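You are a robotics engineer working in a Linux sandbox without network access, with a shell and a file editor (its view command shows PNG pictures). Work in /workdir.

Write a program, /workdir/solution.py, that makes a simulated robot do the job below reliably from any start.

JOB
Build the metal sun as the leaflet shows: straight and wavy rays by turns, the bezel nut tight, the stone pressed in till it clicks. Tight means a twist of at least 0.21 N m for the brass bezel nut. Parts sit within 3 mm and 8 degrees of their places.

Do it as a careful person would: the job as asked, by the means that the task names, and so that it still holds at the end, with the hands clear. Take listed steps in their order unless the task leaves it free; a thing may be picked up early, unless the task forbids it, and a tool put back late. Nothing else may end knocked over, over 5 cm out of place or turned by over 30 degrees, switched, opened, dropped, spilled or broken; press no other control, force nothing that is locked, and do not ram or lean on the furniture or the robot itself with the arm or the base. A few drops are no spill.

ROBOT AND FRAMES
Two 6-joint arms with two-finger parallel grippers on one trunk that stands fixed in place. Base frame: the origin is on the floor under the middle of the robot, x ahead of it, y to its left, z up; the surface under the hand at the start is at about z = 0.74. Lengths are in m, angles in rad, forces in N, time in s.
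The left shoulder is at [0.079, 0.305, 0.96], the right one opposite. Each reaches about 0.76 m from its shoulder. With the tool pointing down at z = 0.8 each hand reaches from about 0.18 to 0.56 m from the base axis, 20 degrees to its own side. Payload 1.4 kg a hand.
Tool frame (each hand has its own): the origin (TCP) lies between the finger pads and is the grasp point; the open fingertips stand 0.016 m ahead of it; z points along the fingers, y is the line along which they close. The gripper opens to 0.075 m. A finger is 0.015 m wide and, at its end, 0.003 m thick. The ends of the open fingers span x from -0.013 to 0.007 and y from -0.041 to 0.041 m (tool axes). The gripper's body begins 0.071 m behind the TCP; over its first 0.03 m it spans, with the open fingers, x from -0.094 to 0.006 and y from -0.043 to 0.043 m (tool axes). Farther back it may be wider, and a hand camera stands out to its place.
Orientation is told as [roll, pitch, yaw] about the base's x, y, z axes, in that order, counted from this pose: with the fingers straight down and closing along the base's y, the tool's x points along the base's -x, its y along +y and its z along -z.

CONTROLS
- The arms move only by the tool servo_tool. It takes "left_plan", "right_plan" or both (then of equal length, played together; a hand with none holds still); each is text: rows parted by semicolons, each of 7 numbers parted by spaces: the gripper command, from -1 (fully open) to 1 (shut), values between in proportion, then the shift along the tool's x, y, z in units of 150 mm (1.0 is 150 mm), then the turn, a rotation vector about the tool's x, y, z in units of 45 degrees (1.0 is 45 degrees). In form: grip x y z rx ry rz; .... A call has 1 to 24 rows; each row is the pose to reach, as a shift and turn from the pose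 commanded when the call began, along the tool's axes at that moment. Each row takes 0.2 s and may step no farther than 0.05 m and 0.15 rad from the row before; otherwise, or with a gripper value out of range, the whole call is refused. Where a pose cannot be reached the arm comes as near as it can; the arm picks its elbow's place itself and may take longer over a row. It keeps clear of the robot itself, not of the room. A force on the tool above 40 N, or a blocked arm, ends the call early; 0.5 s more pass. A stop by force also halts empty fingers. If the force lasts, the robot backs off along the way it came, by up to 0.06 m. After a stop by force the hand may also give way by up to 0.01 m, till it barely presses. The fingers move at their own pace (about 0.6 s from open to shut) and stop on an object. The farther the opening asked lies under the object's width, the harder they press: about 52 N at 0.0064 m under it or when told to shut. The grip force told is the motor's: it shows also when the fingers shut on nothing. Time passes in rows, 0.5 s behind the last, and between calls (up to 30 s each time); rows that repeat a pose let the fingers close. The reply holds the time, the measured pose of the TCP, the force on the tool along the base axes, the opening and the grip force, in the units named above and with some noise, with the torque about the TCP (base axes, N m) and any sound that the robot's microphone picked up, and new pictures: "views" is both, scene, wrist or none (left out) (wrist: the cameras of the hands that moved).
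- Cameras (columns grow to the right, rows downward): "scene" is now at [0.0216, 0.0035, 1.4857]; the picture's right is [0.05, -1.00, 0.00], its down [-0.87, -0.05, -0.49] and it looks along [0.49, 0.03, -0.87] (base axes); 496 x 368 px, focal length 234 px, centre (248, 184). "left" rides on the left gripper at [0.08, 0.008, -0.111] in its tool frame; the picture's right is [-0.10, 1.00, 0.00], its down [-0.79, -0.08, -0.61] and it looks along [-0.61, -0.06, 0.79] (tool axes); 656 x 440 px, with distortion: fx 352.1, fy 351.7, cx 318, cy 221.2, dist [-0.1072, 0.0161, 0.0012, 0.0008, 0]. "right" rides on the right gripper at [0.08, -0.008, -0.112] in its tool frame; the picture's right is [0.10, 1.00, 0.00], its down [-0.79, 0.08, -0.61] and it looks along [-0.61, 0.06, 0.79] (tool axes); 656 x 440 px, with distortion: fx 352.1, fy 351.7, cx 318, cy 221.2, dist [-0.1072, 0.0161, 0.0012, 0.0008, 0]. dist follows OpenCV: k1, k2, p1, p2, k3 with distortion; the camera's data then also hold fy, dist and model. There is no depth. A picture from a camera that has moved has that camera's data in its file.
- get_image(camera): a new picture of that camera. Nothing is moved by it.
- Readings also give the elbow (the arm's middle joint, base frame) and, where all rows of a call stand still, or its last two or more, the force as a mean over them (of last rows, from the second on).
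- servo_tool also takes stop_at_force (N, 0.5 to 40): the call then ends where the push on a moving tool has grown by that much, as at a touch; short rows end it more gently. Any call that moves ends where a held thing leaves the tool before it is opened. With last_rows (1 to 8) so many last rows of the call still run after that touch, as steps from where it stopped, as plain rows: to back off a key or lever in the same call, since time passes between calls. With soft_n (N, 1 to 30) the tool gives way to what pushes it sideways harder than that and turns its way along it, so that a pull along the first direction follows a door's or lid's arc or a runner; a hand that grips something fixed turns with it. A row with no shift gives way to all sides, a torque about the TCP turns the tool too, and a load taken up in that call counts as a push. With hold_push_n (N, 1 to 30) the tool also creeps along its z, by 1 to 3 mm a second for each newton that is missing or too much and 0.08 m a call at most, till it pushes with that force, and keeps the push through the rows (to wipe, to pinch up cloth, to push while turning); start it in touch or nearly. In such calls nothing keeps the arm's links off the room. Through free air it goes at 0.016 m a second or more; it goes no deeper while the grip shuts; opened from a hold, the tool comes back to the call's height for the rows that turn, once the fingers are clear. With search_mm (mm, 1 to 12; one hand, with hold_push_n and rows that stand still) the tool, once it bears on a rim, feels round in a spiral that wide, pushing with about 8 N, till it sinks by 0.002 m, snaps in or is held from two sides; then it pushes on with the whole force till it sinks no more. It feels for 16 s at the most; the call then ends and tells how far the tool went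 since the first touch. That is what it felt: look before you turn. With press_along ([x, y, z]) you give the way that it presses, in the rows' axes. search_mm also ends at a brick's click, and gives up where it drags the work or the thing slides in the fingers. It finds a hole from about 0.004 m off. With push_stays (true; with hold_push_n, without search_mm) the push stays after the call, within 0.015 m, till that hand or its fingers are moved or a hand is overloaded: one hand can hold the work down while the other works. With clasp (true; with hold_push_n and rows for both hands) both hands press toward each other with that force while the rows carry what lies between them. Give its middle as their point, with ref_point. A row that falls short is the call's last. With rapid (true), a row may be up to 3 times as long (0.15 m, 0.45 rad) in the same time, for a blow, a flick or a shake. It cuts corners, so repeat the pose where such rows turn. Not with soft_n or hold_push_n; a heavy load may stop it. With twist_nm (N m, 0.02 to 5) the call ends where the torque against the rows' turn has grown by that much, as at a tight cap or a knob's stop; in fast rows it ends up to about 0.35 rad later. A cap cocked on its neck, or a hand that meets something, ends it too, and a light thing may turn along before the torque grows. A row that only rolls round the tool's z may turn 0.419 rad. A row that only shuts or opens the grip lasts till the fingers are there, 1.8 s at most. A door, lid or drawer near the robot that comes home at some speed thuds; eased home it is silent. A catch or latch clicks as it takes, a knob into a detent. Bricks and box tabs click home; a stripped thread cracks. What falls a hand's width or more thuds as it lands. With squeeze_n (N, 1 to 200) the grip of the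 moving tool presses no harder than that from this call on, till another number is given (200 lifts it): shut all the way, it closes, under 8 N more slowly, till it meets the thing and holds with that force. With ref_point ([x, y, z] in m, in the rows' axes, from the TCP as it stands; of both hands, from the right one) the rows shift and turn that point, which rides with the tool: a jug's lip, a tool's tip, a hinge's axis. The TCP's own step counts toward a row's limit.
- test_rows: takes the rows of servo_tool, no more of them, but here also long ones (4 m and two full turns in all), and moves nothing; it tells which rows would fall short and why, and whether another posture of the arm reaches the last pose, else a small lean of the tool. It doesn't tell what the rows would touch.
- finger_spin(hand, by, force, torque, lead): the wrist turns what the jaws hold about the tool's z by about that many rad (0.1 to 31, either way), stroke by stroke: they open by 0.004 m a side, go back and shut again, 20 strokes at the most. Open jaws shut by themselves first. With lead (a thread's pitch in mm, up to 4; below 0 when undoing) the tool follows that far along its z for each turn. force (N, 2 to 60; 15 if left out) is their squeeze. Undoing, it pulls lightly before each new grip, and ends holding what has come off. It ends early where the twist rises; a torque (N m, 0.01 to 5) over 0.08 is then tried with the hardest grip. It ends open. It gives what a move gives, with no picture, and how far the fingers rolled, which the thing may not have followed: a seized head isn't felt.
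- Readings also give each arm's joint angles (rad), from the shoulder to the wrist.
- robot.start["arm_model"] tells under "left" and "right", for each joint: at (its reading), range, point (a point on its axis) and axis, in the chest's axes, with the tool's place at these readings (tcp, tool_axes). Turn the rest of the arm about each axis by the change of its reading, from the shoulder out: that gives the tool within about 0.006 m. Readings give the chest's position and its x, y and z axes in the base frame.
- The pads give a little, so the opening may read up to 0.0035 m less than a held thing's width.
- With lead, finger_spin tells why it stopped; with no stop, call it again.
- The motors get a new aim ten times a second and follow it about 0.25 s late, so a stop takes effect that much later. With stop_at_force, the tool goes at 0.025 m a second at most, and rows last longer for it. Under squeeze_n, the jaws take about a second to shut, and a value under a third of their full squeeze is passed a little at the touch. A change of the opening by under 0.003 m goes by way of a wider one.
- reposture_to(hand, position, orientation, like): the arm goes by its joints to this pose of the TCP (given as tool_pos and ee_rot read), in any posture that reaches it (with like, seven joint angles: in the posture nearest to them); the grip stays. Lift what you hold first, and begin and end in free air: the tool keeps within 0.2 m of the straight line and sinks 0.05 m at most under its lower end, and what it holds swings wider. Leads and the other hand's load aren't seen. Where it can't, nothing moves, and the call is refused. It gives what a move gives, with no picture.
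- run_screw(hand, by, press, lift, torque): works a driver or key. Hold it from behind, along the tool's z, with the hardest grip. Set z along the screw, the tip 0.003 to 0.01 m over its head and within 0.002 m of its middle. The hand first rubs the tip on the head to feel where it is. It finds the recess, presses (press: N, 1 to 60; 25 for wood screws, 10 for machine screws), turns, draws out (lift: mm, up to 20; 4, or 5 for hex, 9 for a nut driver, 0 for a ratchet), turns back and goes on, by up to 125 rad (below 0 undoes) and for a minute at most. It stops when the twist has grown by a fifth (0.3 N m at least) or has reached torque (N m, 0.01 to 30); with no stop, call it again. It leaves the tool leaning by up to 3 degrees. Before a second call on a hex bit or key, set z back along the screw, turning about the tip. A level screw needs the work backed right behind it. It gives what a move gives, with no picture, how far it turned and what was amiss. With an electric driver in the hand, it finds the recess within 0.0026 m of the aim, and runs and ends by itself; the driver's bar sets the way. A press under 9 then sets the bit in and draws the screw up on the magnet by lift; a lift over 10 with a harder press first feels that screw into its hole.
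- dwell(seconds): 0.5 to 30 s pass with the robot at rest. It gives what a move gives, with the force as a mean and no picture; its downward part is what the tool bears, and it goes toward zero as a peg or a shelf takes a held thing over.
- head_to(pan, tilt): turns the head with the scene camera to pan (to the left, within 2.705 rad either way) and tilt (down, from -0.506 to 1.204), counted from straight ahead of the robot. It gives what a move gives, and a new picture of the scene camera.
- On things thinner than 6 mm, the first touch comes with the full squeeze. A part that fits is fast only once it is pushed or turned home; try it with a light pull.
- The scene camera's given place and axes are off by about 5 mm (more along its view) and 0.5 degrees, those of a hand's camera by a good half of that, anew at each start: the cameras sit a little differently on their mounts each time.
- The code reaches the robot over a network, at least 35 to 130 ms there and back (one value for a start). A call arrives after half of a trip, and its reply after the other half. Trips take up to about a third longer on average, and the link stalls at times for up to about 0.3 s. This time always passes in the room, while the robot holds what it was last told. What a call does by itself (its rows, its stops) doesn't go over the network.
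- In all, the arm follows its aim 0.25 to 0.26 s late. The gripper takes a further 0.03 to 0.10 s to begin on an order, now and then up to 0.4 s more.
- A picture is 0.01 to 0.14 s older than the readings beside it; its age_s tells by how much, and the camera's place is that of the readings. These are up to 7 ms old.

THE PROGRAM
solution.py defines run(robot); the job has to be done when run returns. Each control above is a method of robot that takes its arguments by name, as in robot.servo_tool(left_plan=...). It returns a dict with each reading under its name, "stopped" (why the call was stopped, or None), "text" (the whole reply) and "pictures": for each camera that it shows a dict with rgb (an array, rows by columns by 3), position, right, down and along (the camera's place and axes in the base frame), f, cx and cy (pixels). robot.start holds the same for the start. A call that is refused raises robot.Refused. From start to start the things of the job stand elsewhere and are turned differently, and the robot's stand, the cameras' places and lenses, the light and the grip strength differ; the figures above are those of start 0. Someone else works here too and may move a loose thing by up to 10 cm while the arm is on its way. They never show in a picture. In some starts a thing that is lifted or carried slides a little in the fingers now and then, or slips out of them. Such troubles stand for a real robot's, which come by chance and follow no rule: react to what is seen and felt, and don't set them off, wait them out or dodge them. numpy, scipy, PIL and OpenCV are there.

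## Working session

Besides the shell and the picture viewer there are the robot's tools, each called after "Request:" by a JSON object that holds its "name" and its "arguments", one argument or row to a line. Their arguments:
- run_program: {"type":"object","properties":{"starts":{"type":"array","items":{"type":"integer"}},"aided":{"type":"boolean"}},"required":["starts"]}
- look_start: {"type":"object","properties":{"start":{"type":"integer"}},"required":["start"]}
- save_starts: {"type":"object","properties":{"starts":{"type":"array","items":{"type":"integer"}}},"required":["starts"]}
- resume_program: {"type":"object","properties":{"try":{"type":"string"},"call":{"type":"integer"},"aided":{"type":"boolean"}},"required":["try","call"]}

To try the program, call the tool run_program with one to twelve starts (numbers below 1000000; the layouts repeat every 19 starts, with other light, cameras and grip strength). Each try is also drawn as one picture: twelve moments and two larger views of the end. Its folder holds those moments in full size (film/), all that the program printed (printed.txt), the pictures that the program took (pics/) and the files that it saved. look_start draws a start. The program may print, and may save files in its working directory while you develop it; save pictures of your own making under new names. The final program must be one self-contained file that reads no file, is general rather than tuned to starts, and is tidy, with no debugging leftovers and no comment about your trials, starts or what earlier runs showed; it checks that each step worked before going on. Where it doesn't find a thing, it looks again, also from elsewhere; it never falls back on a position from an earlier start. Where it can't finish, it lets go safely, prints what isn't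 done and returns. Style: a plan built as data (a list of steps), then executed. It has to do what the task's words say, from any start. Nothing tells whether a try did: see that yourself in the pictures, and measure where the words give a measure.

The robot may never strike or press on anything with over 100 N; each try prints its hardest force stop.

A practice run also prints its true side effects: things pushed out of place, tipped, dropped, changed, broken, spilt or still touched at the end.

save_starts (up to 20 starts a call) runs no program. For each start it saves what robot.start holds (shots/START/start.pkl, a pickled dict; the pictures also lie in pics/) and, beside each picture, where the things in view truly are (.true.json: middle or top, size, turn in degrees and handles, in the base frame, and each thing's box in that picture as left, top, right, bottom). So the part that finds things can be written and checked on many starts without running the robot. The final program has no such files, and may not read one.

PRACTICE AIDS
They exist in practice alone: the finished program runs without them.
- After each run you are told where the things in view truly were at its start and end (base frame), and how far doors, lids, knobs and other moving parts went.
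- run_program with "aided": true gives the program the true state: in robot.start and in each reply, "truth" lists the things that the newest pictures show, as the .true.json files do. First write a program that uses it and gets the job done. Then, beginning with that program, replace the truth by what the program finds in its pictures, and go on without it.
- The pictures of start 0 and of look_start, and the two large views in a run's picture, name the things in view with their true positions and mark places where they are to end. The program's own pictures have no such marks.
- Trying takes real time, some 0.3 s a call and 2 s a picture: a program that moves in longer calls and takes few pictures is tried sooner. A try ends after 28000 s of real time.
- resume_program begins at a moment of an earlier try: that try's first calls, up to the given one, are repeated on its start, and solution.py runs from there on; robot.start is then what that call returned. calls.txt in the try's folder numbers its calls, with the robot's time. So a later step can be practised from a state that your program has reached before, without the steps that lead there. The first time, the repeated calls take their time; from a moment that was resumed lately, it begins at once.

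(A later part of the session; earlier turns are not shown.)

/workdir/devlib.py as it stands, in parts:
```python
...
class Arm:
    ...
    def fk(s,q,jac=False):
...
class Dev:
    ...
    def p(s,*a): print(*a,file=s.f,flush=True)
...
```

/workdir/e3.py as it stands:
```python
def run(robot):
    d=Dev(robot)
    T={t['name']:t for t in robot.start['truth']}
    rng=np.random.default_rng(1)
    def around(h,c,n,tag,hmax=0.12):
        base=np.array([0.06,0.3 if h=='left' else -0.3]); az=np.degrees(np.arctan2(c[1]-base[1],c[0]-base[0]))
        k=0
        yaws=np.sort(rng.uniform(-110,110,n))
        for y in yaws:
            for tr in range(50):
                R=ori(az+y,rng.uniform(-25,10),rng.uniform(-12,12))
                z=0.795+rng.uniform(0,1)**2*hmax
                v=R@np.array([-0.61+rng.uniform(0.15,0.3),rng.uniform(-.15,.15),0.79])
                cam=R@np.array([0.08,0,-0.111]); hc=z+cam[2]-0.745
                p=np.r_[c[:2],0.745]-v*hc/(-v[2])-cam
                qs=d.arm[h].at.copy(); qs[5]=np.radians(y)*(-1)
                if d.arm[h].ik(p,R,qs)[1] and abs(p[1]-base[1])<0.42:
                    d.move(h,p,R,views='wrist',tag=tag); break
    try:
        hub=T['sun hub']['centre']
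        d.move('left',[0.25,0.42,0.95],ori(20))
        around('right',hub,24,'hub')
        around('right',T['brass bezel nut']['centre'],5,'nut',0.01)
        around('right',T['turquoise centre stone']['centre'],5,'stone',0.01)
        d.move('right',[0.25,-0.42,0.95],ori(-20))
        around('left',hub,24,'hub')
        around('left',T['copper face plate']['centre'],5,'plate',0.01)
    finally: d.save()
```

View /workdir/v/a.png

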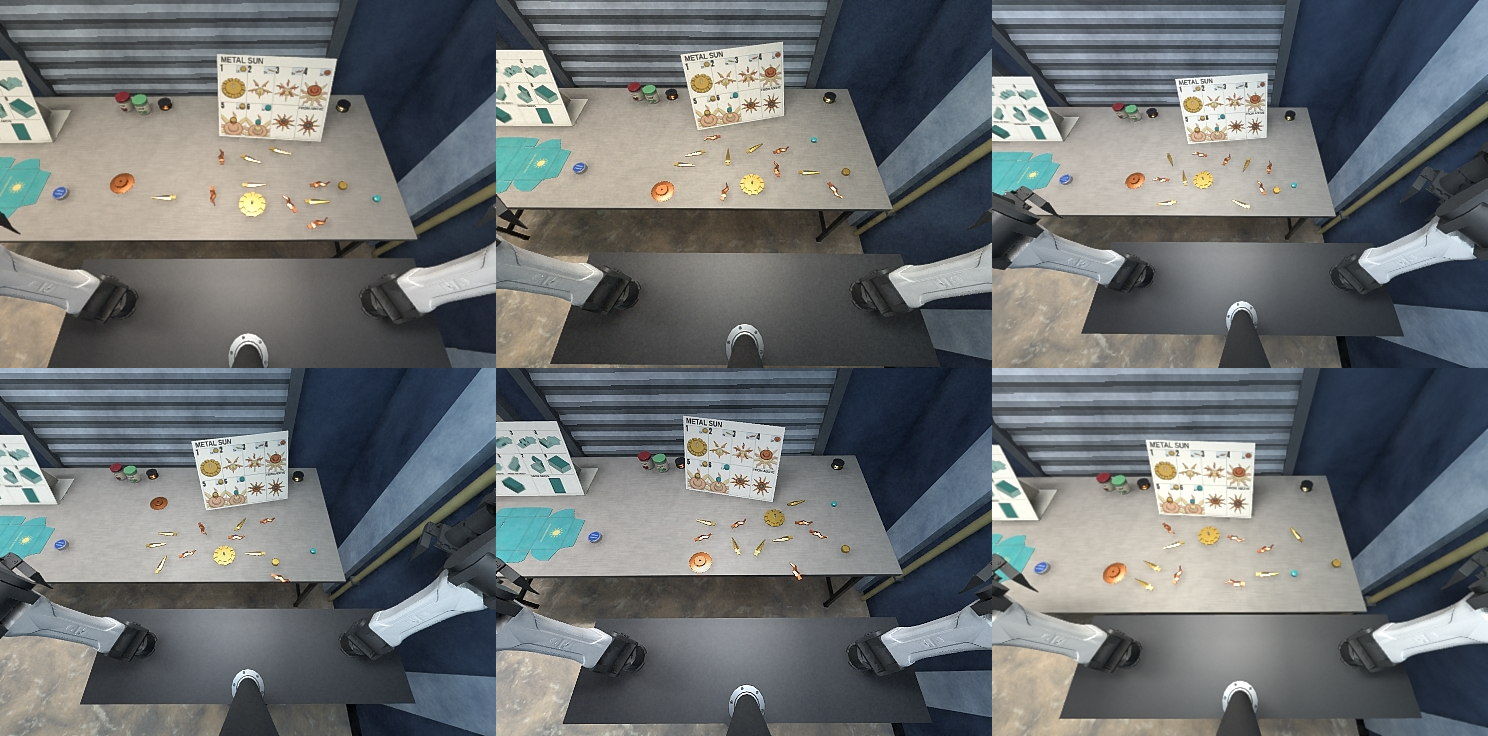

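View /workdir/v/b.png

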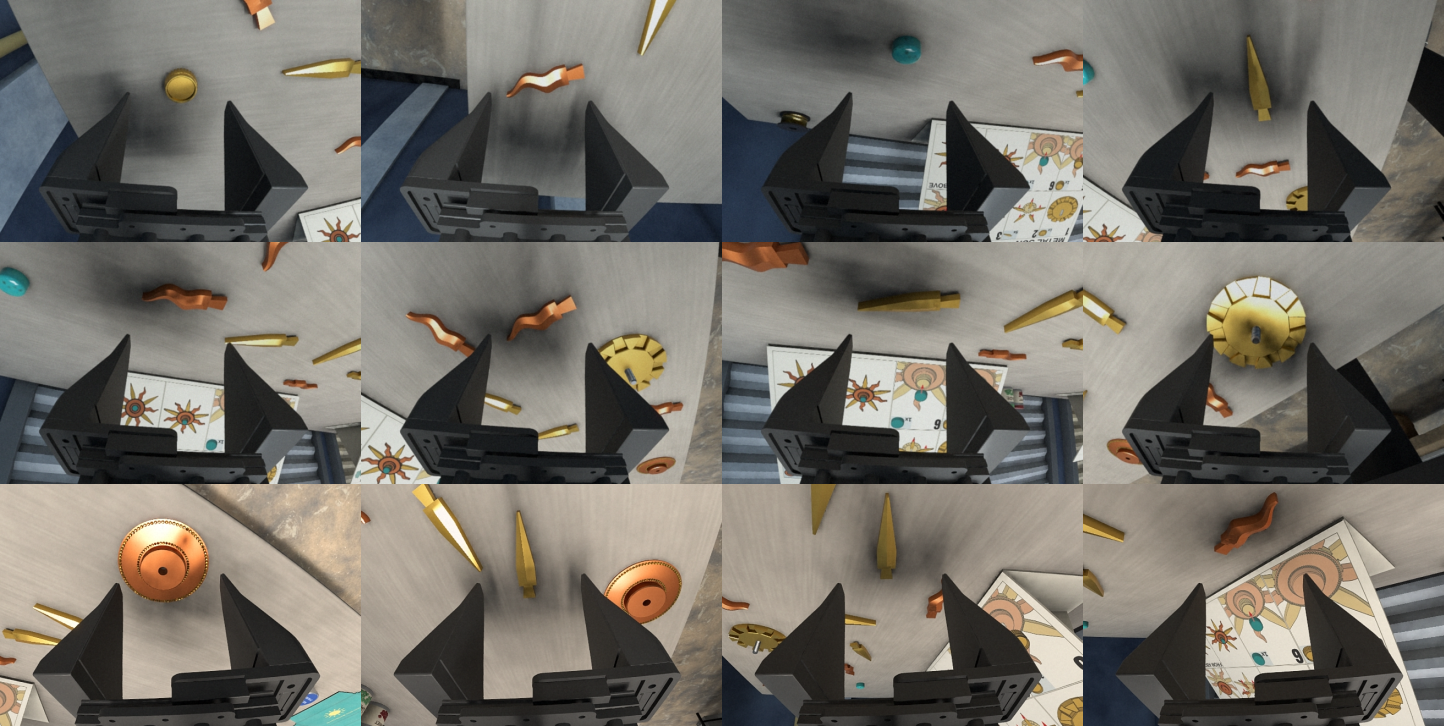

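```bash
cd /workdir; python -c "
import pickle,numpy as np
np.set_printoptions(suppress=True,linewidth=200,precision=4)
for s in (0,5):
  r=pickle.load(open(f'shots/{s}/start.pkl','rb'))
  print([k for k in r], r['chest position'], r['chest axes'])
  m=r['arm_model']['right']
  if s==0:
    for k in m: print(k,np.array(m[k]))
from devlib import *
for s in (0,5):
 r=pickle.load(open(f'shots/{s}/start.pkl','rb'))
 for h in ('right','left'):
  A=Arm(r['arm_model'][h]); q=np.array([0,0,np.pi/2,0,np.pi/2,0])
  R=np.eye(3); t=np.zeros(3); Rs=Rot.from_rotvec(A.ax*(q-A.at)[:,None]).as_matrix()
  for i in range(6):
    if s==0 or i==5: print(h,i,R@A.ax[i],R@A.pt[i]+t)
    t=t+R@(A.pt[i]-Rs[i]@A.pt[i]); R=R@Rs[i]
  print(A.fk(q)[0],A.fk(q)[1].ravel())
print({tuple(pickle.load(open(f'shots/{s}/start.pkl','rb'))['chest position']) for s in range(19)})
"
```

```text
['stopped', 'text', 'clock', 'left_tool_pos', 'left_ee_rot', 'left_force', 'left_moment', 'left_gripper_width', 'left_gripper_force', 'left_joint angles', 'left_elbow', 'right_tool_pos', 'right_ee_rot', 'right_force', 'right_moment', 'right_gripper_width', 'right_gripper_force', 'right_joint angles', 'right_elbow', 'chest position', 'chest axes', 'head pan, tilt', 'pictures', 'arm_model'] [0.0001, -0.0002, 0.96] [[1.0, 0.0, 0.0], [0.0, 1.0, 0.0], [0.0, 0.0, 1.0]]
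at [0.1237 0.0209 0.     1.7581 1.3469 1.5612 0.1237]
range [[-2.5831  3.0194]
 [-1.5359  2.0595]
 [ 0.      0.    ]
 [ 0.0349  3.0543]
 [-1.5359  1.5359]
 [ 0.0349  3.1067]
 [-2.0595  2.0595]]
point [[ 0.06   -0.3    -0.0409]
 [ 0.0798 -0.2975  0.    ]
 [ 0.0798 -0.2975  0.    ]
 [ 0.0853 -0.2968  0.2639]
 [ 0.3355 -0.2657  0.272 ]
 [ 0.3759 -0.2607  0.1986]
 [ 0.3372 -0.2652  0.1627]]
axis [[ 0.      0.      1.    ]
 [-0.1234  0.9924  0.    ]
 [ 0.      0.      0.    ]
 [-0.1234  0.9924  0.    ]
 [-0.1234  0.9924  0.    ]
 [-0.9922 -0.1234 -0.0157]
 [ 0.0144  0.0114 -0.9998]]
slides [False False False False False False False]
tcp [ 0.2951 -0.2637  0.0311]
tool_axes [[-0.9999  0.     -0.0144]
 [-0.0001  0.9999  0.0114]
 [ 0.0144  0.0114 -0.9998]]
['stopped', 'text', 'clock', 'left_tool_pos', 'left_ee_rot', 'left_force', 'left_moment', 'left_gripper_width', 'left_gripper_force', 'left_joint angles', 'left_elbow', 'right_tool_pos', 'right_ee_rot', 'right_force', 'right_moment', 'right_gripper_width', 'right_gripper_force', 'right_joint angles', 'right_elbow', 'chest position', 'chest axes', 'head pan, tilt', 'pictures', 'arm_model'] [-0.0001, -0.0001, 0.96] [[1.0, 0.0, 0.0], [0.0, 1.0, 0.0], [0.0, 0.0, 1.0]]
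right 0 [0. 0. 1.] [ 0.06   -0.3     0.9191]
right 1 [0. 1. 0.] [ 0.08 -0.3   0.96]
right 2 [0. 1. 0.] [ 0.08   -0.2999  1.224 ]
right 3 [ 0.  1. -0.] [ 0.325 -0.3    1.284]
right 4 [-0. -0. -1.] [ 0.399  -0.3     1.3236]
right 5 [ 1.     -0.0001 -0.    ] [ 0.4343 -0.3     1.284 ]
[ 0.5653 -0.3     1.24  ] [-0.      0.0001  1.     -0.      1.     -0.0001 -1.     -0.     -0.    ]
left 0 [ 0.  0. -1.] [0.06   0.3    0.9191]
left 1 [-0.  1.  0.] [0.0799 0.2999 0.96  ]
left 2 [-0.  1.  0.] [0.08   0.2999 1.224 ]
left 3 [-0.  1. -0.] [0.325 0.3   1.284]
left 4 [ 0.0001 -0.0001  1.    ] [0.399  0.3    1.3235]
left 5 [-1.      0.      0.0001] [0.4342 0.3    1.2839]
[0.5653 0.3    1.2399] [-0.0001  0.      1.     -0.      1.     -0.     -1.     -0.     -0.0001]
right 5 [ 1. -0. -0.] [ 0.4344 -0.2999  1.2839]
[ 0.5653 -0.3     1.2399] [-0.      0.      1.     -0.0001  1.     -0.     -1.     -0.0001 -0.    ]
left 5 [-1.     -0.0001  0.0001] [0.4343 0.3    1.284 ]
[0.5653 0.3    1.24  ] [-0.0001 -0.0001  1.      0.      1.      0.0001 -1.      0.     -0.0001]
{(0.0001, -0.0002, 0.96), (0.0, 0.0, 0.9601), (-0.0002, -0.0, 0.96), (0.0, 0.0001, 0.96), (-0.0, -0.0001, 0.9602), (0.0001, -0.0003, 0.9599), (-0.0, -0.0, 0.96), (0.0001, 0.0001, 0.9599), (-0.0, -0.0001, 0.9599), (0.0001, 0.0, 0.9599), (-0.0001, -0.0, 0.96), (0.0001, 0.0001, 0.9601), (0.0001, -0.0001, 0.9599), (-0.0, -0.0, 0.9598), (0.0, -0.0001, 0.9601), (-0.0001, -0.0001, 0.96), (0.0001, 0.0, 0.9601), (0.0, 0.0001, 0.9598)}
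```

```bash
mkdir -p /workdir/src && cd /workdir/src && cat > a_geom.py <<'E'
"""Builds the metal sun: ten rays into the hub, face plate, bezel nut and centre stone.

The head camera finds the parts roughly; the hand cameras measure them by fitting edge models.
These fits also calibrate the arms as the work goes on. The hub is first set where one arm
reaches all round it, and parts that this arm can't take are handed on over the table.
"""
from dataclasses import dataclass, field

import cv2
import numpy as np
from scipy.spatial import cKDTree
from scipy.spatial.transform import Rotation

MM = 1e-3
DEG = np.pi / 180
TABLE_Z = 0.74
SIDES = {"left": 1, "right": -1}
DOWN = np.diag([-1.0, 1.0, -1.0])


class Failure(Exception):
    """A step could not be done."""


# ---------------------------------------------------------------- poses (4 x 4 matrices)

def pose(xyz=(0, 0, 0), turn=(0, 0, 0)):
    """A pose from a position and a rotation vector or matrix."""
    m = np.eye(4)
    m[:3, :3] = turn if np.ndim(turn) == 2 else cv2.Rodrigues(np.array(turn, float))[0]
    m[:3, 3] = xyz
    return m


def shift(x=0.0, y=0.0, z=0.0):
    return pose((x, y, z))


def spin(angle):
    return pose(turn=(0, 0, angle))


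def on_table(xy, yaw=0.0, height=0.0):
    return pose((xy[0], xy[1], TABLE_Z + height), (0, 0, yaw))


def pointing(yaw=0.0, lean=0.0):
    """Tool axes with the fingers down, the camera looking along yaw, the tips leaning that way."""
    return spin(yaw) @ pose(turn=(0, -lean, 0)) @ pose(turn=DOWN)


def inv(m):
    return pose(-m[:3, :3].T @ m[:3, 3], m[:3, :3].T)


def carry(m, points):
    return np.asarray(points) @ m[:3, :3].T + m[:3, 3]


def as_vector(m):
    return np.r_[m[:3, 3], Rotation.from_matrix(m[:3, :3]).as_rotvec()]


def as_pose(v):
    return pose(v[:3], v[3:])


def yaw_of(m):
    return np.arctan2(m[1, 0], m[0, 0])


def wrap(angle, period=2 * np.pi):
    return (angle + period / 2) % period - period / 2


def heading(angle):
    return np.array([np.cos(angle), np.sin(angle)])


def levelled(m):
    """The pose with its tilt taken out."""
    return pose(m[:3, 3], (0, 0, yaw_of(m)))


def norm(v):
    return np.linalg.norm(v, axis=-1)


# ---------------------------------------------------------------- arm kinematics

class Arm:
    """Forward and closed-form inverse kinematics from the robot's own arm model."""
    JOINTS = [0, 1, 3, 4, 5, 6]
    SQUARE = np.array([0, 0, np.pi / 2, 0, np.pi / 2, 0])

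    def __init__(self, model, chest):
        self.at = np.array(model["at"])[self.JOINTS]
        self.limits = np.array(model["range"])[self.JOINTS]
        self.points = np.array(model["point"])[self.JOINTS] + chest
        self.axes = np.array(model["axis"])[self.JOINTS]
        self.axes /= norm(self.axes)[:, None]
        tool_axes = Rotation.from_matrix(np.transpose(model["tool_axes"])).as_matrix()
        self.tool = pose(np.add(model["tcp"], chest), tool_axes)
        self.tool, self.points, self.axes = self.chain(self.SQUARE)
        self.at = self.SQUARE
        self.base = self.points[0, :2]
        self.wrist = carry(inv(self.tool), [*self.points[4, :2], self.points[5, 2]])

    def chain(self, q):
        """The tool's pose, and a point and the axis of each joint."""
        m, points, axes = np.eye(4), [], []
        for point, axis, angle in zip(self.points, self.axes, q - self.at):
            points.append(carry(m, point))
            axes.append(m[:3, :3] @ axis)
            turn = cv2.Rodrigues(axis * angle)[0]
            m = m @ pose(point - turn @ point, turn)
        return m @ self.tool, np.array(points), np.array(axes)

    def forward(self, q):
        return self.chain(q)[0]

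    def inverse(self, tools):
        """Joint angles for one or many tool poses, and the least room left to a limit (rad)."""
        tools = np.asarray(tools)
        shoulder, elbow, bend_point, swing_point = self.points[1:5, ::2]
        upper, fore = norm(elbow - shoulder), norm(bend_point - elbow)
        rise = np.arctan2(*(bend_point - elbow)[::-1])
        w = tools[..., :3, :3] @ self.wrist + tools[..., :3, 3]
        flat = w[..., :2] - self.base
        azimuth = np.arctan2(flat[..., 1], flat[..., 0])
        c, s = np.cos(azimuth)[..., None], np.sin(azimuth)[..., None]
        out = c * tools[..., 0, :3] + s * tools[..., 1, :3]
        side = c * tools[..., 1, :3] - s * tools[..., 0, :3]
        swing = np.arcsin(np.clip(side[..., 2], -1, 1))
        pitch = np.arctan2(-tools[..., 2, 2], out[..., 2])
        roll = np.arctan2(side[..., 0], side[..., 1])
        link = swing_point[0] - bend_point[0]
        r = norm(flat) + self.base[0] - shoulder[0] - link * np.cos(pitch)
        z = w[..., 2] - shoulder[1] + link * np.sin(pitch)
        stretch = (r * r + z * z - upper ** 2 - fore ** 2) / (2 * upper * fore)
        bend = np.arccos(np.clip(stretch, -1, 1))
        lift = np.pi / 2 - np.arctan2(z, r) - np.arctan2(fore * np.sin(bend), upper + fore * np.cos(bend))
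        q = np.stack([azimuth * self.axes[0, 2], lift, bend + rise, pitch - lift - bend - rise + np.pi / 2,
                      np.pi / 2 + swing * self.axes[4, 2], roll * self.axes[5, 0]], -1)
        room = np.minimum(q - self.limits[:, 0], self.limits[:, 1] - q).min(-1)
        return q, np.minimum(room, 2.5 * (0.995 - stretch))
E
cat > b_shapes.py <<'E'


# ---------------------------------------------------------------- models of the parts (faces in mm)

class Shape:
    """A mesh, with sample points along its edges."""

    def __init__(self, faces, gap=1.2 * MM):
        corners = np.concatenate([np.array(f, float) for f in faces])
        _, first, index = np.unique(corners.round(4) + 0.0, axis=0, return_index=True, return_inverse=True)
        self.corners = v = corners[first] * MM
        triangles, normals = [], {}
        for ids in np.split(index.ravel(), np.cumsum([len(f) for f in faces])[:-1]):
            ids = list(dict.fromkeys(ids))
            normal = np.cross(v[ids], np.roll(v[ids], -1, 0)).sum(0)
            if len(ids) < 3 or norm(normal) < 1e-10:
                continue
            triangles += [(ids[0], a, b) for a, b in zip(ids[1:], ids[2:])]
            for a, b in zip(ids, ids[1:] + ids[:1]):
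                normals.setdefault((min(a, b), max(a, b)), []).append(normal / norm(normal))
        samples = []
        for (a, b), pair in normals.items():
            if len(pair) == 2 and pair[0] @ pair[1] < 0.9999:
                along = v[b] - v[a]
                count = max(1, round(norm(along) / gap))
                samples += [(v[a] + along * (i + 0.5) / count, along / norm(along), *pair) for i in range(count)]
        self.points, self.tangents, self.left, self.right = np.array(samples).transpose(1, 0, 2)
        self.crease = (self.left * self.right).sum(1) < 0.85
        self.triangles = v[np.array(triangles)]

    def hides(self, eye, points):
        """Which of the points lie behind the mesh as seen from the eye."""
        a, b, c = (self.triangles - eye).transpose(1, 0, 2)
        volume = (a * np.cross(b, c)).sum(1)
        front = volume < -1e-14
        a, b, c, volume = a[front], b[front], c[front], volume[front, None]
        u, v, w = ((points - eye) @ (np.cross(p, q) / volume).T for p, q in ((b, c), (c, a), (a, b)))
        return ((u > 0) & (v > 0) & (w > 0) & (u + v + w > 1.002)).any(1)

    def edges_seen(self, eye):
        """Indices of the samples on outlines and creases that show from the eye."""
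        left, right = (((eye - self.points) * n).sum(1) > 0 for n in (self.left, self.right))
        k = np.flatnonzero((left != right) | (self.crease & left))
        return k[~self.hides(eye, self.points[k])]


def loft(rings):
    sides = [[a[i - 1], a[i], b[i], b[i - 1]] for a, b in zip(rings, rings[1:]) for i in range(len(a))]
    return sides + [list(rings[0])[::-1], list(rings[-1])]


def turned(profile, count=40):
    t = np.arange(count) * 2 * np.pi / count
    return loft([np.c_[r * np.cos(t), r * np.sin(t), np.full(count, z)] for r, z in profile])


def hub_faces(radius=46, top=7.7, floor=2, inner=30.9, wide=6.95, narrow=5.0, chamfer=0.8, stud=3.9, tip=28.7):
    def point(k, y, z, x=None):
        return carry(spin(k * np.pi / 5), [x or np.sqrt(radius ** 2 - y ** 2), y, z])

    faces, middle = [], []
    for k in range(10):
        rings = [[point(k, -narrow - e, z), point(k, -wide - e, z, inner - e),
                  point(k, wide + e, z, inner - e), point(k, narrow + e, z)]
                 for e, z in ((0, floor), (0, top - chamfer), (chamfer, top))]
        faces += [[a[i], a[i + 1], b[i + 1], b[i]] for a, b in zip(rings, rings[1:]) for i in range(3)]
        faces.append([point(k, 0, floor)] + rings[0][::-1])
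        faces.append([point(k + 0.5, 0, top), point(k + 1, -narrow - chamfer, top),
                      point(k + 1, -wide - chamfer, top, inner - chamfer), *rings[2][2:]])
        middle += rings[2][1:3]
        for s, j in ((1, k), (-1, k + 1)):
            y = s * narrow
            faces.append([point(k + 0.5, 0, 0), point(k + 0.5, 0, top), point(j, y + s * chamfer, top),
                          point(j, y, top - chamfer), point(j, y, floor), point(j, y, 0)][::s])
            faces.append([point(j, y, 0), point(j, y, floor), point(j, 0, floor), point(j, 0, 0)][::s])
            faces.append([(0, 0, 0), point(j, 0, 0), point(j, y, 0), point(k + 0.5, 0, 0)][::-s])
    return faces + [middle] + turned([(stud, top), (stud, tip - 1), (stud - 1, tip)], 16)


def ray_faces(spine):
    """A ray along x; the origin lies under its shoulder, and its dovetail tab behind that."""
    length, rings = spine[-1][0], []
    for x, y in spine:
        half = np.interp(x, [22, length], [9, 1.28])
        ridge = np.interp(x, [3, 8, 22, length], [7.5, 10.5, 10.5, 8.3])
        rings.append([(x, y + half, 0), (x, y + half, 7.5), (x, y, ridge), (x, y - half, 7.5), (x, y - half, 0)])
    tab = [[(x, y, 2.4), (x, y, 7.6), (x, -y, 7.6), (x, -y, 2.4)] for x, y in ((-15.25, 6.6), (0, 4.7))]
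    return loft(tab)[:-1] + loft(rings)


def finger_faces():
    """The finger on the +y side with the jaws shut, in the tool frame."""
    sections = (16, 6, -5.4, 0, 3.1), (-9.7, 5.5, -30.8, 1.4, 8.1), (-58, 3, -65.7, 2.3, 31.2)
    return [f[::-1] for f in loft([[(front, y0, z), (front, y1, z), (back, y1, z), (back, y0, z)][::-1]
                                   for z, front, back, y0, y1 in sections])][::1]


def jaws(opening):
    finger = [np.array(f) + [0, opening / 2 / MM, 0] for f in finger_faces()]
    return Shape(finger + [(f * [1, -1, 1])[::-1] for f in finger])


WAVE = [(0, 0), (3, 0), (8, 0), (12, 0.68), (16, 2.27), (19, 3.29), (22, 3.53), (25, 2.51), (29, -0.3),
        (33, -2.96), (36, -4.28), (39, -4.78), (42, -4.32), (46, -2.36), (51, 1.18), (55, 3.56), (58, 4.55),
        (61.6, 4.45)]
SHAPES = {
    "hub": Shape(hub_faces()),
    "straight": Shape(ray_faces([(0, 0), (3, 0), (8, 0), (22, 0), (71.7, 0)])),
    "wavy": Shape(ray_faces(WAVE)),
    "plate": Shape(turned([(45, 0), (45, 1.5), (21.1, 4), (21.1, 13), (4.2, 13), (4.2, 0)], 48)[:-1]),
    "nut": Shape(turned([(15.8, 0), (15.8, 10.5), (14.8, 10.5), (14.8, 16.2), (13.05, 16.2), (13.05, 12.3)])),
    "stone": Shape(turned([(13, 0), (13, 9.5), (10.4, 11.8), (6, 14.4), (0.5, 15)])),
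}
RAYS = ("straight", "wavy")
E
cd /workdir; cat > t1.py <<'E'
import pickle,numpy as np
np.set_printoptions(suppress=True,linewidth=200,precision=4)
exec(open('src/a_geom.py').read()+open('src/b_shapes.py').read())
r=pickle.load(open('shots/0/start.pkl','rb'))
rng=np.random.default_rng(0)
for h in SIDES:
    A=Arm(r['arm_model'][h],r['chest position']); print(A.wrist)
    e=[]
    for i in range(200):
        q=np.array([0,.8,1.2,.5,1.57,0])+rng.uniform(-1,1,6)*[1,.5,.6,.6,.6,2]
        e.append(A.inverse(A.forward(q))[0]-q)
    print(np.abs(e).max(0))
def vol(s): 
    a,b,c=s.triangles.transpose(1,0,2); return (a*np.cross(b,c)).sum()/6*1e9
print({k:(round(vol(s)),len(s.points)) for k,s in SHAPES.items()},vol(jaws(.075)))
import f9,fit0
s=fit0.Shape(f9.jaws(75)()); a,b,c=s.tri.transpose(1,0,2); print((a*np.cross(b,c)).sum()/6*1e9)
E
python t1.py
```

```text
[-0.044  -0.     -0.1663]
[0.0001 0.0006 0.0016 0.0009 0.0001 0.0002]
[-0.044   0.     -0.1663]
[0.0001 0.0006 0.0012 0.0006 0.0001 0.0001]
{'hub': (41590, 2226), 'straight': (8699, 503), 'wavy': (7808, 790), 'plate': (30276, 1680), 'nut': (10029, 1160), 'stone': (6597, 1080)} -102453.7230000001
92768.00000000001
```

```bash
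cd /workdir/src && python - <<'E'
s=open('b_shapes.py').read()
a=s.index('    return [f[::-1] for f in loft([[(front'); b=s.index('\n\n\ndef jaws')
s=s[:a]+'''    return loft([[(front, y0, z), (back, y0, z), (back, y1, z), (front, y1, z)]
                 for z, front, back, y0, y1 in sections])'''+s[b:]
open('b_shapes.py','w').write(s)
E
cat > c_vision.py <<'E'


# ---------------------------------------------------------------- pictures

@dataclass
class Fit:
    pose: np.ndarray      # of the thing, in the camera's frame
    weight: np.ndarray    # information matrix, for steps in the thing's frame
    score: float          # how many edge pixels agree
    share: float          # the share of the unhidden model edges that was found


class Picture:
    """One camera picture. `camera` is the best guess of the camera's pose in the base frame."""
    CHANNELS = np.array([[0.33, 0.4, 0.27], [0.55, 0.15, -0.7], [0.7, -0.9, 0.2]], np.float32)

    def __init__(self, data):
        self.rgb = np.ascontiguousarray(data["rgb"])
        self.focal = np.array([data["f"], data.get("fy", data["f"])])
        self.centre = np.array([data["cx"], data["cy"]])
        self.dist = data.get("dist", (0,) * 5)
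        axes = np.transpose([data["right"], data["down"], data["along"]])
        self.camera = pose(data["position"], Rotation.from_matrix(axes).as_matrix())
        self.hidden = np.zeros(self.rgb.shape[:2], np.uint8)
        self.edges = self.find_edges()

    def project(self, points):
        depth = np.maximum(points[..., 2], 1e-3)
        x, y = (np.clip(points[..., i] / depth, -2, 2) for i in (0, 1))
        k1, k2, p1, p2, k3 = self.dist
        r2 = x * x + y * y
        gain = 1 + r2 * (k1 + r2 * (k2 + r2 * k3))
        return np.stack([x * gain + 2 * p1 * x * y + p2 * (r2 + 2 * x * x),
                         y * gain + p1 * (r2 + 2 * y * y) + 2 * p2 * x * y], -1) * self.focal + self.centre

    def find_edges(self):
        """Sub-pixel colour edges: places, normals and weights."""
        image = cv2.GaussianBlur(self.rgb.astype(np.float32), (0, 0), 0.7) @ self.CHANNELS.T
        gx, gy = cv2.Scharr(image, -1, 1, 0) / 32, cv2.Scharr(image, -1, 0, 1) / 32
        xx, yy, xy = (gx * gx).sum(2), (gy * gy).sum(2), (gx * gy).sum(2)
        angle = 0.5 * np.arctan2(2 * xy, xx - yy)
        size = np.sqrt(0.5 * (xx + yy + np.hypot(xx - yy, 2 * xy)))
        v, u = np.indices(size.shape, np.float32)
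        nu, nv = np.cos(angle), np.sin(angle)
        before, after = (cv2.remap(size, u + s * nu, v + s * nv, cv2.INTER_LINEAR) for s in (-1, 1))
        k = (size > before) & (size >= after) & (size > max(2.0, 2.5 * np.median(size)))
        k[:2] = k[-2:] = k[:, :2] = k[:, -2:] = False
        offset = 0.5 * (before[k] - after[k]) / (before[k] + after[k] - 2 * size[k])
        normals = np.c_[nu[k], nv[k]]
        return np.c_[u[k], v[k]] + offset[:, None] * normals, normals, np.minimum(size[k] / 10, 1)

    def shows(self, pixels):
        u, v = np.round(pixels).astype(int).T
        rows, cols = self.hidden.shape
        inside = (u > 1) & (v > 1) & (u < cols - 2) & (v < rows - 2)
        return inside & (self.hidden[v.clip(0, rows - 1), u.clip(0, cols - 1)] == 0)

    def hide(self, shape, where, margin=3):
        """Leave out what a shape (posed in the camera's frame) covers."""
        mask = fill(self.hidden.shape, self.project(carry(where, shape.triangles)))
        self.hidden |= cv2.dilate(mask, cv2.getStructuringElement(cv2.MORPH_ELLIPSE, (2 * margin + 1,) * 2))

    def pair_edges(self, shape, where, samples, reach):
        """Pair each edge pixel with a model sample that is near and runs the same way."""
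        places, normals, weights = self.edges
        points = carry(where, shape.points[samples])
        pixels = self.project(points)
        along = self.project(points + 1e-4 * shape.tangents[samples] @ where[:3, :3].T) - pixels
        along /= norm(along)[:, None] + 1e-12
        across = along[:, ::-1] * [-1, 1]
        near = np.flatnonzero(((places > pixels.min(0) - reach) & (places < pixels.max(0) + reach)).all(1))
        near = near[self.shows(places[near])]
        distance, j = cKDTree(pixels).query(places[near], k=6, distance_upper_bound=reach + 2)
        j = np.minimum(j, len(samples) - 1)
        step = places[near, None] - pixels[j]
        slide = np.abs((step * along[j]).sum(2))
        unfit = np.isinf(distance) | (slide > 2.2) | (np.abs((across[j] * normals[near, None]).sum(2)) < 0.9)
        cost = np.abs((step * across[j]).sum(2)) + 0.1 * slide + 100 * unfit
        good = cost.min(1, initial=100) < reach
        j, near = j[good, cost[good].argmin(1)], near[good]
        return samples[j], places[near], across[j], weights[near]

    def fit(self, shape, guess, spread, reaches=(8, 6, 4, 3, 2, 1.5, 1.2), behind=()):
        """Fit a shape's edges. `behind` lists (shape, pose) of things that may hide some of them."""
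        where, prior = guess, np.diag(1 / np.square(spread))
        for i, reach in enumerate(reaches):
            if i % 3 == 0:
                samples = shape.edges_seen(inv(where)[:3, 3])
                for other, there in behind:
                    points = carry(inv(there) @ where, shape.points[samples])
                    samples = samples[~other.hides(inv(there)[:3, 3], points)]
                if len(samples) < 10:
                    return Fit(guess, np.zeros((6, 6)), 0.0, 0.0)
            j, places, across, weights = self.pair_edges(shape, where, samples, reach)
            for _ in range(2):
                points = carry(where, shape.points[j])
                pixels = self.project(points)
                miss = ((places - pixels) * across).sum(1)
                slope = ((self.project(points + 1e-5 * where[:3, :3].T[:, None]) - pixels) * across).sum(2).T / 1e-5
                slope = np.c_[slope, np.cross(shape.points[j], slope)]
                trust = weights / (1 + (3 * miss / reach) ** 2) * (0.6 / reach) ** 2
                weight = slope.T @ (slope * trust[:, None])
                pull = slope.T @ (trust * miss) + prior @ as_vector(inv(where) @ guess)
                where = where @ as_pose(np.linalg.solve(weight + prior, pull))
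        pixels = self.project(carry(where, shape.points[samples]))
        pixels, close = pixels[self.shows(pixels)], places[np.abs(miss) < 0.9]
        found = (cKDTree(close).query(pixels)[0] < 2).sum() if len(close) else 0
        return Fit(where, weight, (weights * np.exp(-2 * miss ** 2)).sum(), found / max(len(pixels), 30))

    def from_above(self, frame, x, y):
        """The picture laid on the plane z = 0 of a frame, rows along y; black where it's hidden."""
        grid = np.stack([*np.meshgrid(x, y), np.zeros((len(y), len(x)))], -1)
        pixels = self.project(carry(inv(self.camera) @ frame, grid)).astype(np.float32)
        return cv2.remap(self.rgb * (self.hidden == 0)[..., None], pixels, None, cv2.INTER_LINEAR).astype(np.float32)

    def search(self, kind, xy, radius, height=0.0):
        """Likely poses (base frame) of a part lying near xy, by its colour and its silhouette."""
        corners, cell = SHAPES[kind].corners, MM if radius < 0.05 else 1.5 * MM
        middle = np.array([(corners[:, 0].min() + corners[:, 0].max()) / 2, 0, 0])
        half, play = int(norm(corners - middle)[:].max() / cell) + 14, int(radius / cell)
        steps = np.arange(-half - play, half + play + 1) * cell
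        plane = on_table(xy, height=height + 4 * MM)
        likeness = colour_match(self.from_above(plane, steps, steps), kind)
        eye, found = (inv(plane) @ self.camera)[:3, 3], []
        for yaw in np.arange(0, 360, 5) * DEG if kind in RAYS else [0.0]:
            place = spin(yaw) @ pose(-middle)
            points = carry(shift(z=-4 * MM) @ place, SHAPES[kind].triangles)
            shadow = eye[:2] + (points[..., :2] - eye[:2]) * eye[2] / (eye[2] - points[..., 2:])
            body = fill((2 * half + 1,) * 2, shadow / cell + half).astype(np.float32)
            ring = cv2.dilate(body, np.ones((9, 9))) - body
            scores = cv2.matchTemplate(likeness, body / body.sum() - ring / ring.sum(), cv2.TM_CCORR)
            for _ in range(2):
                _, score, _, peak = cv2.minMaxLoc(scores)
                found.append((score, on_table(xy + (np.array(peak) - play) * cell, height=height) @ place))
                cv2.circle(scores, peak, int(0.02 / cell), -2, -1)
        distinct = []
        for score, place in sorted(found, key=lambda f: -f[0]):
            steps = [as_vector(inv(place) @ other) for other in distinct]
            if score > 0.5 and all(norm(s[:2]) > 0.012 or abs(s[5]) > 0.3 for s in steps):
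                distinct.append(place)
        return distinct[:5]


def fill(size, triangles):
    mask = np.zeros(size, np.uint8)
    for triangle in np.round(triangles * 16).astype(np.int32):
        cv2.fillConvexPoly(mask, triangle, 1, shift=4)
    return mask


def balanced(image):
    """The image with the grey table made neutral, and the table's brightness."""
    grey = (image.min(2) > 45) & (np.ptp(image, axis=2) < 0.2 * image.max(2))
    table = np.median(image[grey], axis=0) if grey.sum() > 100 else np.full(3, 150.0)
    return image * (table.mean() / table).astype(np.float32), table.mean()


def colour_match(image, kind):
    """From 1 where the colour suits the part to -1 on the table; 0 where it can't be told."""
    image, level = balanced(image)
    warmth = (image[..., 0] - image[..., 2]) / (image.sum(2) + 20)
    if kind == "stone":
        match = np.clip((-warmth - 0.12) / 0.06, -1, 1)
    else:
        match = np.clip((warmth - 0.07) / 0.05, -1, 1)
        glint = image.mean(2) > min(1.25 * level, 245)
        match[glint] = np.maximum(match[glint], 0.3)
    match[image.max(2) < 25] = 0
    return match
E
cat > d_calib.py <<'E'


# ---------------------------------------------------------------- calibration

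MOUNTS = {"left": pose((0.0803, 0.0077, -0.1113), (-0.496, -0.547, 1.602)),
          "right": pose((0.0803, -0.0077, -0.1113), (-0.534, -0.484, 1.4155))}
MOUNT_SPREAD = np.array([3 * MM] * 3 + [0.004] * 3)
E
cd /workdir; cat > lib.py <<'E'
import pickle,glob,time,numpy as np
np.set_printoptions(suppress=True,linewidth=200,precision=3)
for _f in sorted(glob.glob('/workdir/src/[a-z]_*.py')): exec(compile(open(_f).read(),_f,'exec'))
def save(ims,fn,cols=4):
    h=max(i.shape[0] for i in ims); w=max(i.shape[1] for i in ims)
    W=np.zeros((h*((len(ims)+cols-1)//cols),w*cols,3),np.uint8)
    for k,i in enumerate(ims):
        if i.ndim==2: i=np.dstack([i]*3)
        W[(k//cols)*h:(k//cols)*h+i.shape[0],(k%cols)*w:(k%cols)*w+i.shape[1]]=np.clip(i,0,255)
    cv2.imwrite(fn,W[...,::-1])
def draw(p,items,s=2,pad=15,crop=True,size=None):
    U=[p.project(carry(M,sh.points[sh.edges_seen(inv(M)[:3,3])])) for sh,M in items]; uv=np.concatenate(U)
    x0,y0=np.maximum(uv.min(0)-pad,0).astype(int); x1,y1=np.minimum(uv.max(0)+pad,p.rgb.shape[1::-1]).astype(int)
    if not crop or x1<=x0 or y1<=y0: x0=y0=0; y1,x1=p.rgb.shape[:2]
    if size: s=size/max(x1-x0,y1-y0)
    im=cv2.resize(p.rgb[y0:y1,x0:x1],None,fx=s,fy=s,interpolation=cv2.INTER_CUBIC)
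    for u,col in zip(U,[(255,0,255),(0,255,255),(0,255,0),(0,0,255)]*9):
        for a,b in (u[p.shows(u)]-[x0,y0]+.5)*s-.5: cv2.circle(im,(int(round(a)),int(round(b))),0,col,-1)
    return im
KIND={'sun hub':'hub','straight brass ray':'straight','wavy copper ray':'wavy','copper face plate':'plate','brass bezel nut':'nut','turquoise centre stone':'stone'}
def true_pose(t):
    k=KIND[t['name']]; off={'straight':(.0282,0),'wavy':(.0232,.0015)}.get(k,(0,0))
    return on_table(t['centre'][:2],t['yaw']*DEG,t['foot_top_z'][0]-.74)@shift(-off[0],-off[1])
def read_tool(r,h): return pose(r[h+'_tool_pos'],Rotation.from_euler('xyz',r[h+'_ee_rot']).as_matrix()@DOWN)
def mmdeg(v): return np.r_[v[:3]*1e3,v[3:]/DEG].round(1)
E
cat > t1.py <<'E'
from lib import *
ims=[];OBS=[]
for s in (0,1,3,8,13,16):
    L=pickle.load(open(f'runs/006_start{s}/log.pkl','rb')); J=jaws(.075); mount={}
    for h in SIDES:
        ps=[Picture(r['pictures'][h]) for n,k,r in L if n.endswith(':part') and 'target' in k and h in r['pictures']]
        F=[max((p.fit(J,inv(MOUNTS[h])@shift(a),MOUNT_SPREAD,(14,10,8,6,4,3,2,1.5,1.2)) for a in (-.003,0,.003)),key=lambda f:f.score) for p in ps]
        D=np.array([as_vector(MOUNTS[h]@f.pose) for f in F])*1e3; print(s,h,np.median(D,0).round(1),D.std(0).round(1))
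        mount[h]=inv(inv(MOUNTS[h])@as_pose(np.median(D,0)/1e3))
    out=[]
    for i,(n,k,r) in enumerate(L):
        if not(n.endswith(':part') and 'target' in k): continue
        (h,c),=r['pictures'].items(); p=Picture(c); p.camera=read_tool(r,h)@mount[h]; p.hide(J,inv(mount[h]))
        t=k['target']; kind=KIND[t['name']]; t0=time.time()
        C=p.search(kind,np.array(t['centre'][:2]),.04); t1=time.time()
        if kind=='hub': C=[C[0]@spin(a*DEG) for a in range(0,36,6)]
        sp=[.004,.004,.01,.06,.06,.1] if kind in ('hub',)+RAYS else [.004,.004,.01,.06,.06,1e-4]
        F=[p.fit(SHAPES[kind],inv(p.camera)@c,sp,(10,8,6,6,4,4,3,2,1.5,1.2)) for c in C]
        if not F: out.append((kind,None)); continue
        F.sort(key=lambda f:-f.score); f=F[0]; e=as_vector(inv(true_pose(t))@p.camera@f.pose)
        out.append(f"{kind[:3]}:{int(f.score)}/{f.share:.2f}/{F[1].share if len(F)>1 else 0:.2f}/{norm(e[:2])*1e3:.0f}")
        OBS.append(dict(s=s,h=h,r={a:b for a,b in r.items() if a!='pictures'},prev={a:b for a,b in L[i-1][2].items() if a!='pictures'},f=(f.pose,f.weight,f.score,f.share),t=t,mount=mount[h],am=L[0][2]['arm_model'][h],c=c))
        ims.append((f.share,draw(p,[(SHAPES[kind],f.pose)],size=230)))
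    print(*out,round(t1-t0,2),round(time.time()-t1,2))
pickle.dump(OBS,open('obs006.pkl','wb'))
save([i for s,i in sorted(ims,key=lambda a:a[0])[:18]],'v/a.png',6)
E
python t1.py
```

```text
0 left [ 0.9 -0.8 -1.   2.5 -1.   0. ] [0.3 0.3 1.1 1.8 2.8 2.4]
0 right [-0.7 -2.   1.   4.2 -2.   0.1] [0.  0.  0.1 0.6 0.9 0.7]
sto:155/0.89/0.00/8 nut:451/0.91/0.00/4 wav:480/0.92/0.42/3 str:383/0.95/0.41/6 wav:549/0.97/0.35/7 wav:459/0.90/0.32/11 str:436/0.89/0.57/6 str:686/0.95/0.36/12 hub:1269/0.93/0.93/16 str:540/0.97/0.57/9 pla:740/0.93/0.23/1 str:526/0.97/0.33/1 wav:586/0.96/0.38/5 wav:583/0.90/0.26/2 hub:1590/0.94/0.94/3 0.02 0.57
1 left [ 4.5 -3.8 -2.9  0.   0.3  0.3] [0.  0.  0.  0.3 0.3 0.3]
1 right [ 0.   3.1  0.7  3.3 -1.  -0.9] [0.  0.  0.  0.8 0.7 0.4]
nut:394/0.89/0.00/2 wav:624/0.99/0.29/2 sto:132/0.92/0.00/2 str:421/0.91/0.26/1 wav:519/0.96/0.34/1 wav:502/0.90/0.29/1 str:483/0.94/0.38/1 hub:1559/0.95/0.95/0 pla:678/0.92/0.19/3 str:476/0.93/0.35/3 str:418/0.98/0.30/2 wav:554/0.97/0.30/5 wav:592/0.92/0.26/5 str:664/1.00/0.48/4 hub:1821/0.96/0.96/4 0.02 0.51
3 left [ 0.5  0.4 -4.8 -0.3 -2.2  0.6] [0.  0.  0.  0.3 0.4 0.1]
3 right [-1.9 -1.8  4.2  0.4  0.5  0. ] [0.4 0.2 0.9 2.4 1.4 1.2]
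sto:167/0.94/0.00/3 nut:536/0.99/0.00/6 wav:536/0.98/0.40/15 wav:447/0.91/0.28/19 str:603/0.99/0.36/7 hub:562/0.42/0.44/20 pla:775/0.93/0.21/4 wav:627/0.97/0.28/2 str:528/0.97/0.38/1 str:661/0.98/0.38/3 str:590/0.89/0.39/3 wav:577/0.95/0.24/2 hub:1596/0.93/0.93/3 wav:461/0.99/0.23/4 str:623/0.96/0.33/7 0.2 0.14
8 left [ 0.8 -0.3  0.8 -6.8 -0.4  5.1] [0.1 0.  0.5 0.6 1.3 1.4]
8 right [-2.2 -1.7  0.8  2.7  3.1 -1.4] [0.  0.  0.  0.9 0.3 0.1]
sto:162/0.94/0.00/4 wav:618/0.98/0.31/10 nut:377/0.87/0.00/8 wav:513/0.91/0.30/10 str:814/1.00/0.32/11 hub:1468/0.94/0.94/24 str:626/0.93/0.43/6 str:623/0.95/0.35/4 str:487/0.99/0.32/4 wav:649/1.00/0.35/3 wav:611/0.99/0.32/2 hub:1720/0.95/0.95/3 wav:616/1.00/0.47/18 str:455/0.97/0.34/3 0.2 0.14
13 left [-0.9 -3.6 -2.4  0.3  0.3 -1.1] [0.2 0.  0.6 0.4 0.7 1.7]
13 right [-1.3  1.5  1.7  3.6 -1.   0. ] [0.1 0.1 0.4 1.7 2.  0.9]
sto:157/0.89/0.00/4 nut:379/0.92/0.00/2 wav:617/0.99/0.33/2 wav:602/1.00/0.29/4 str:432/0.94/0.40/3 wav:487/0.98/0.31/4 str:404/0.92/0.35/5 hub:1838/0.96/0.96/1 str:622/0.91/0.31/1 pla:698/0.98/0.19/1 wav:401/0.91/0.23/2 str:644/0.98/0.36/2 str:574/0.98/0.41/4 wav:462/0.91/0.32/4 0.29 0.13
16 left [-1.4 -2.2  0.9 -0.9  3.4 -1. ] [0.  0.  0.1 0.9 1.5 0.5]
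16 right [-2.   2.  -1.9  0.3  3.9  1.4] [0.  0.  0.1 0.5 0.6 0.4]
nut:410/0.91/0.00/2 str:578/1.00/0.42/6 sto:197/0.96/0.00/7 wav:443/0.92/0.28/9 str:566/0.90/0.36/11 hub:152/0.24/0.24/43 pla:689/0.95/0.23/8 str:556/0.92/0.33/1 str:677/1.00/0.39/1 wav:419/0.97/0.34/3 str:393/0.93/0.37/2 wav:570/0.97/0.33/4 hub:1348/0.97/0.97/5 wav:509/0.99/0.31/10 wav:156/0.54/0.46/36 0.23 0.12
```

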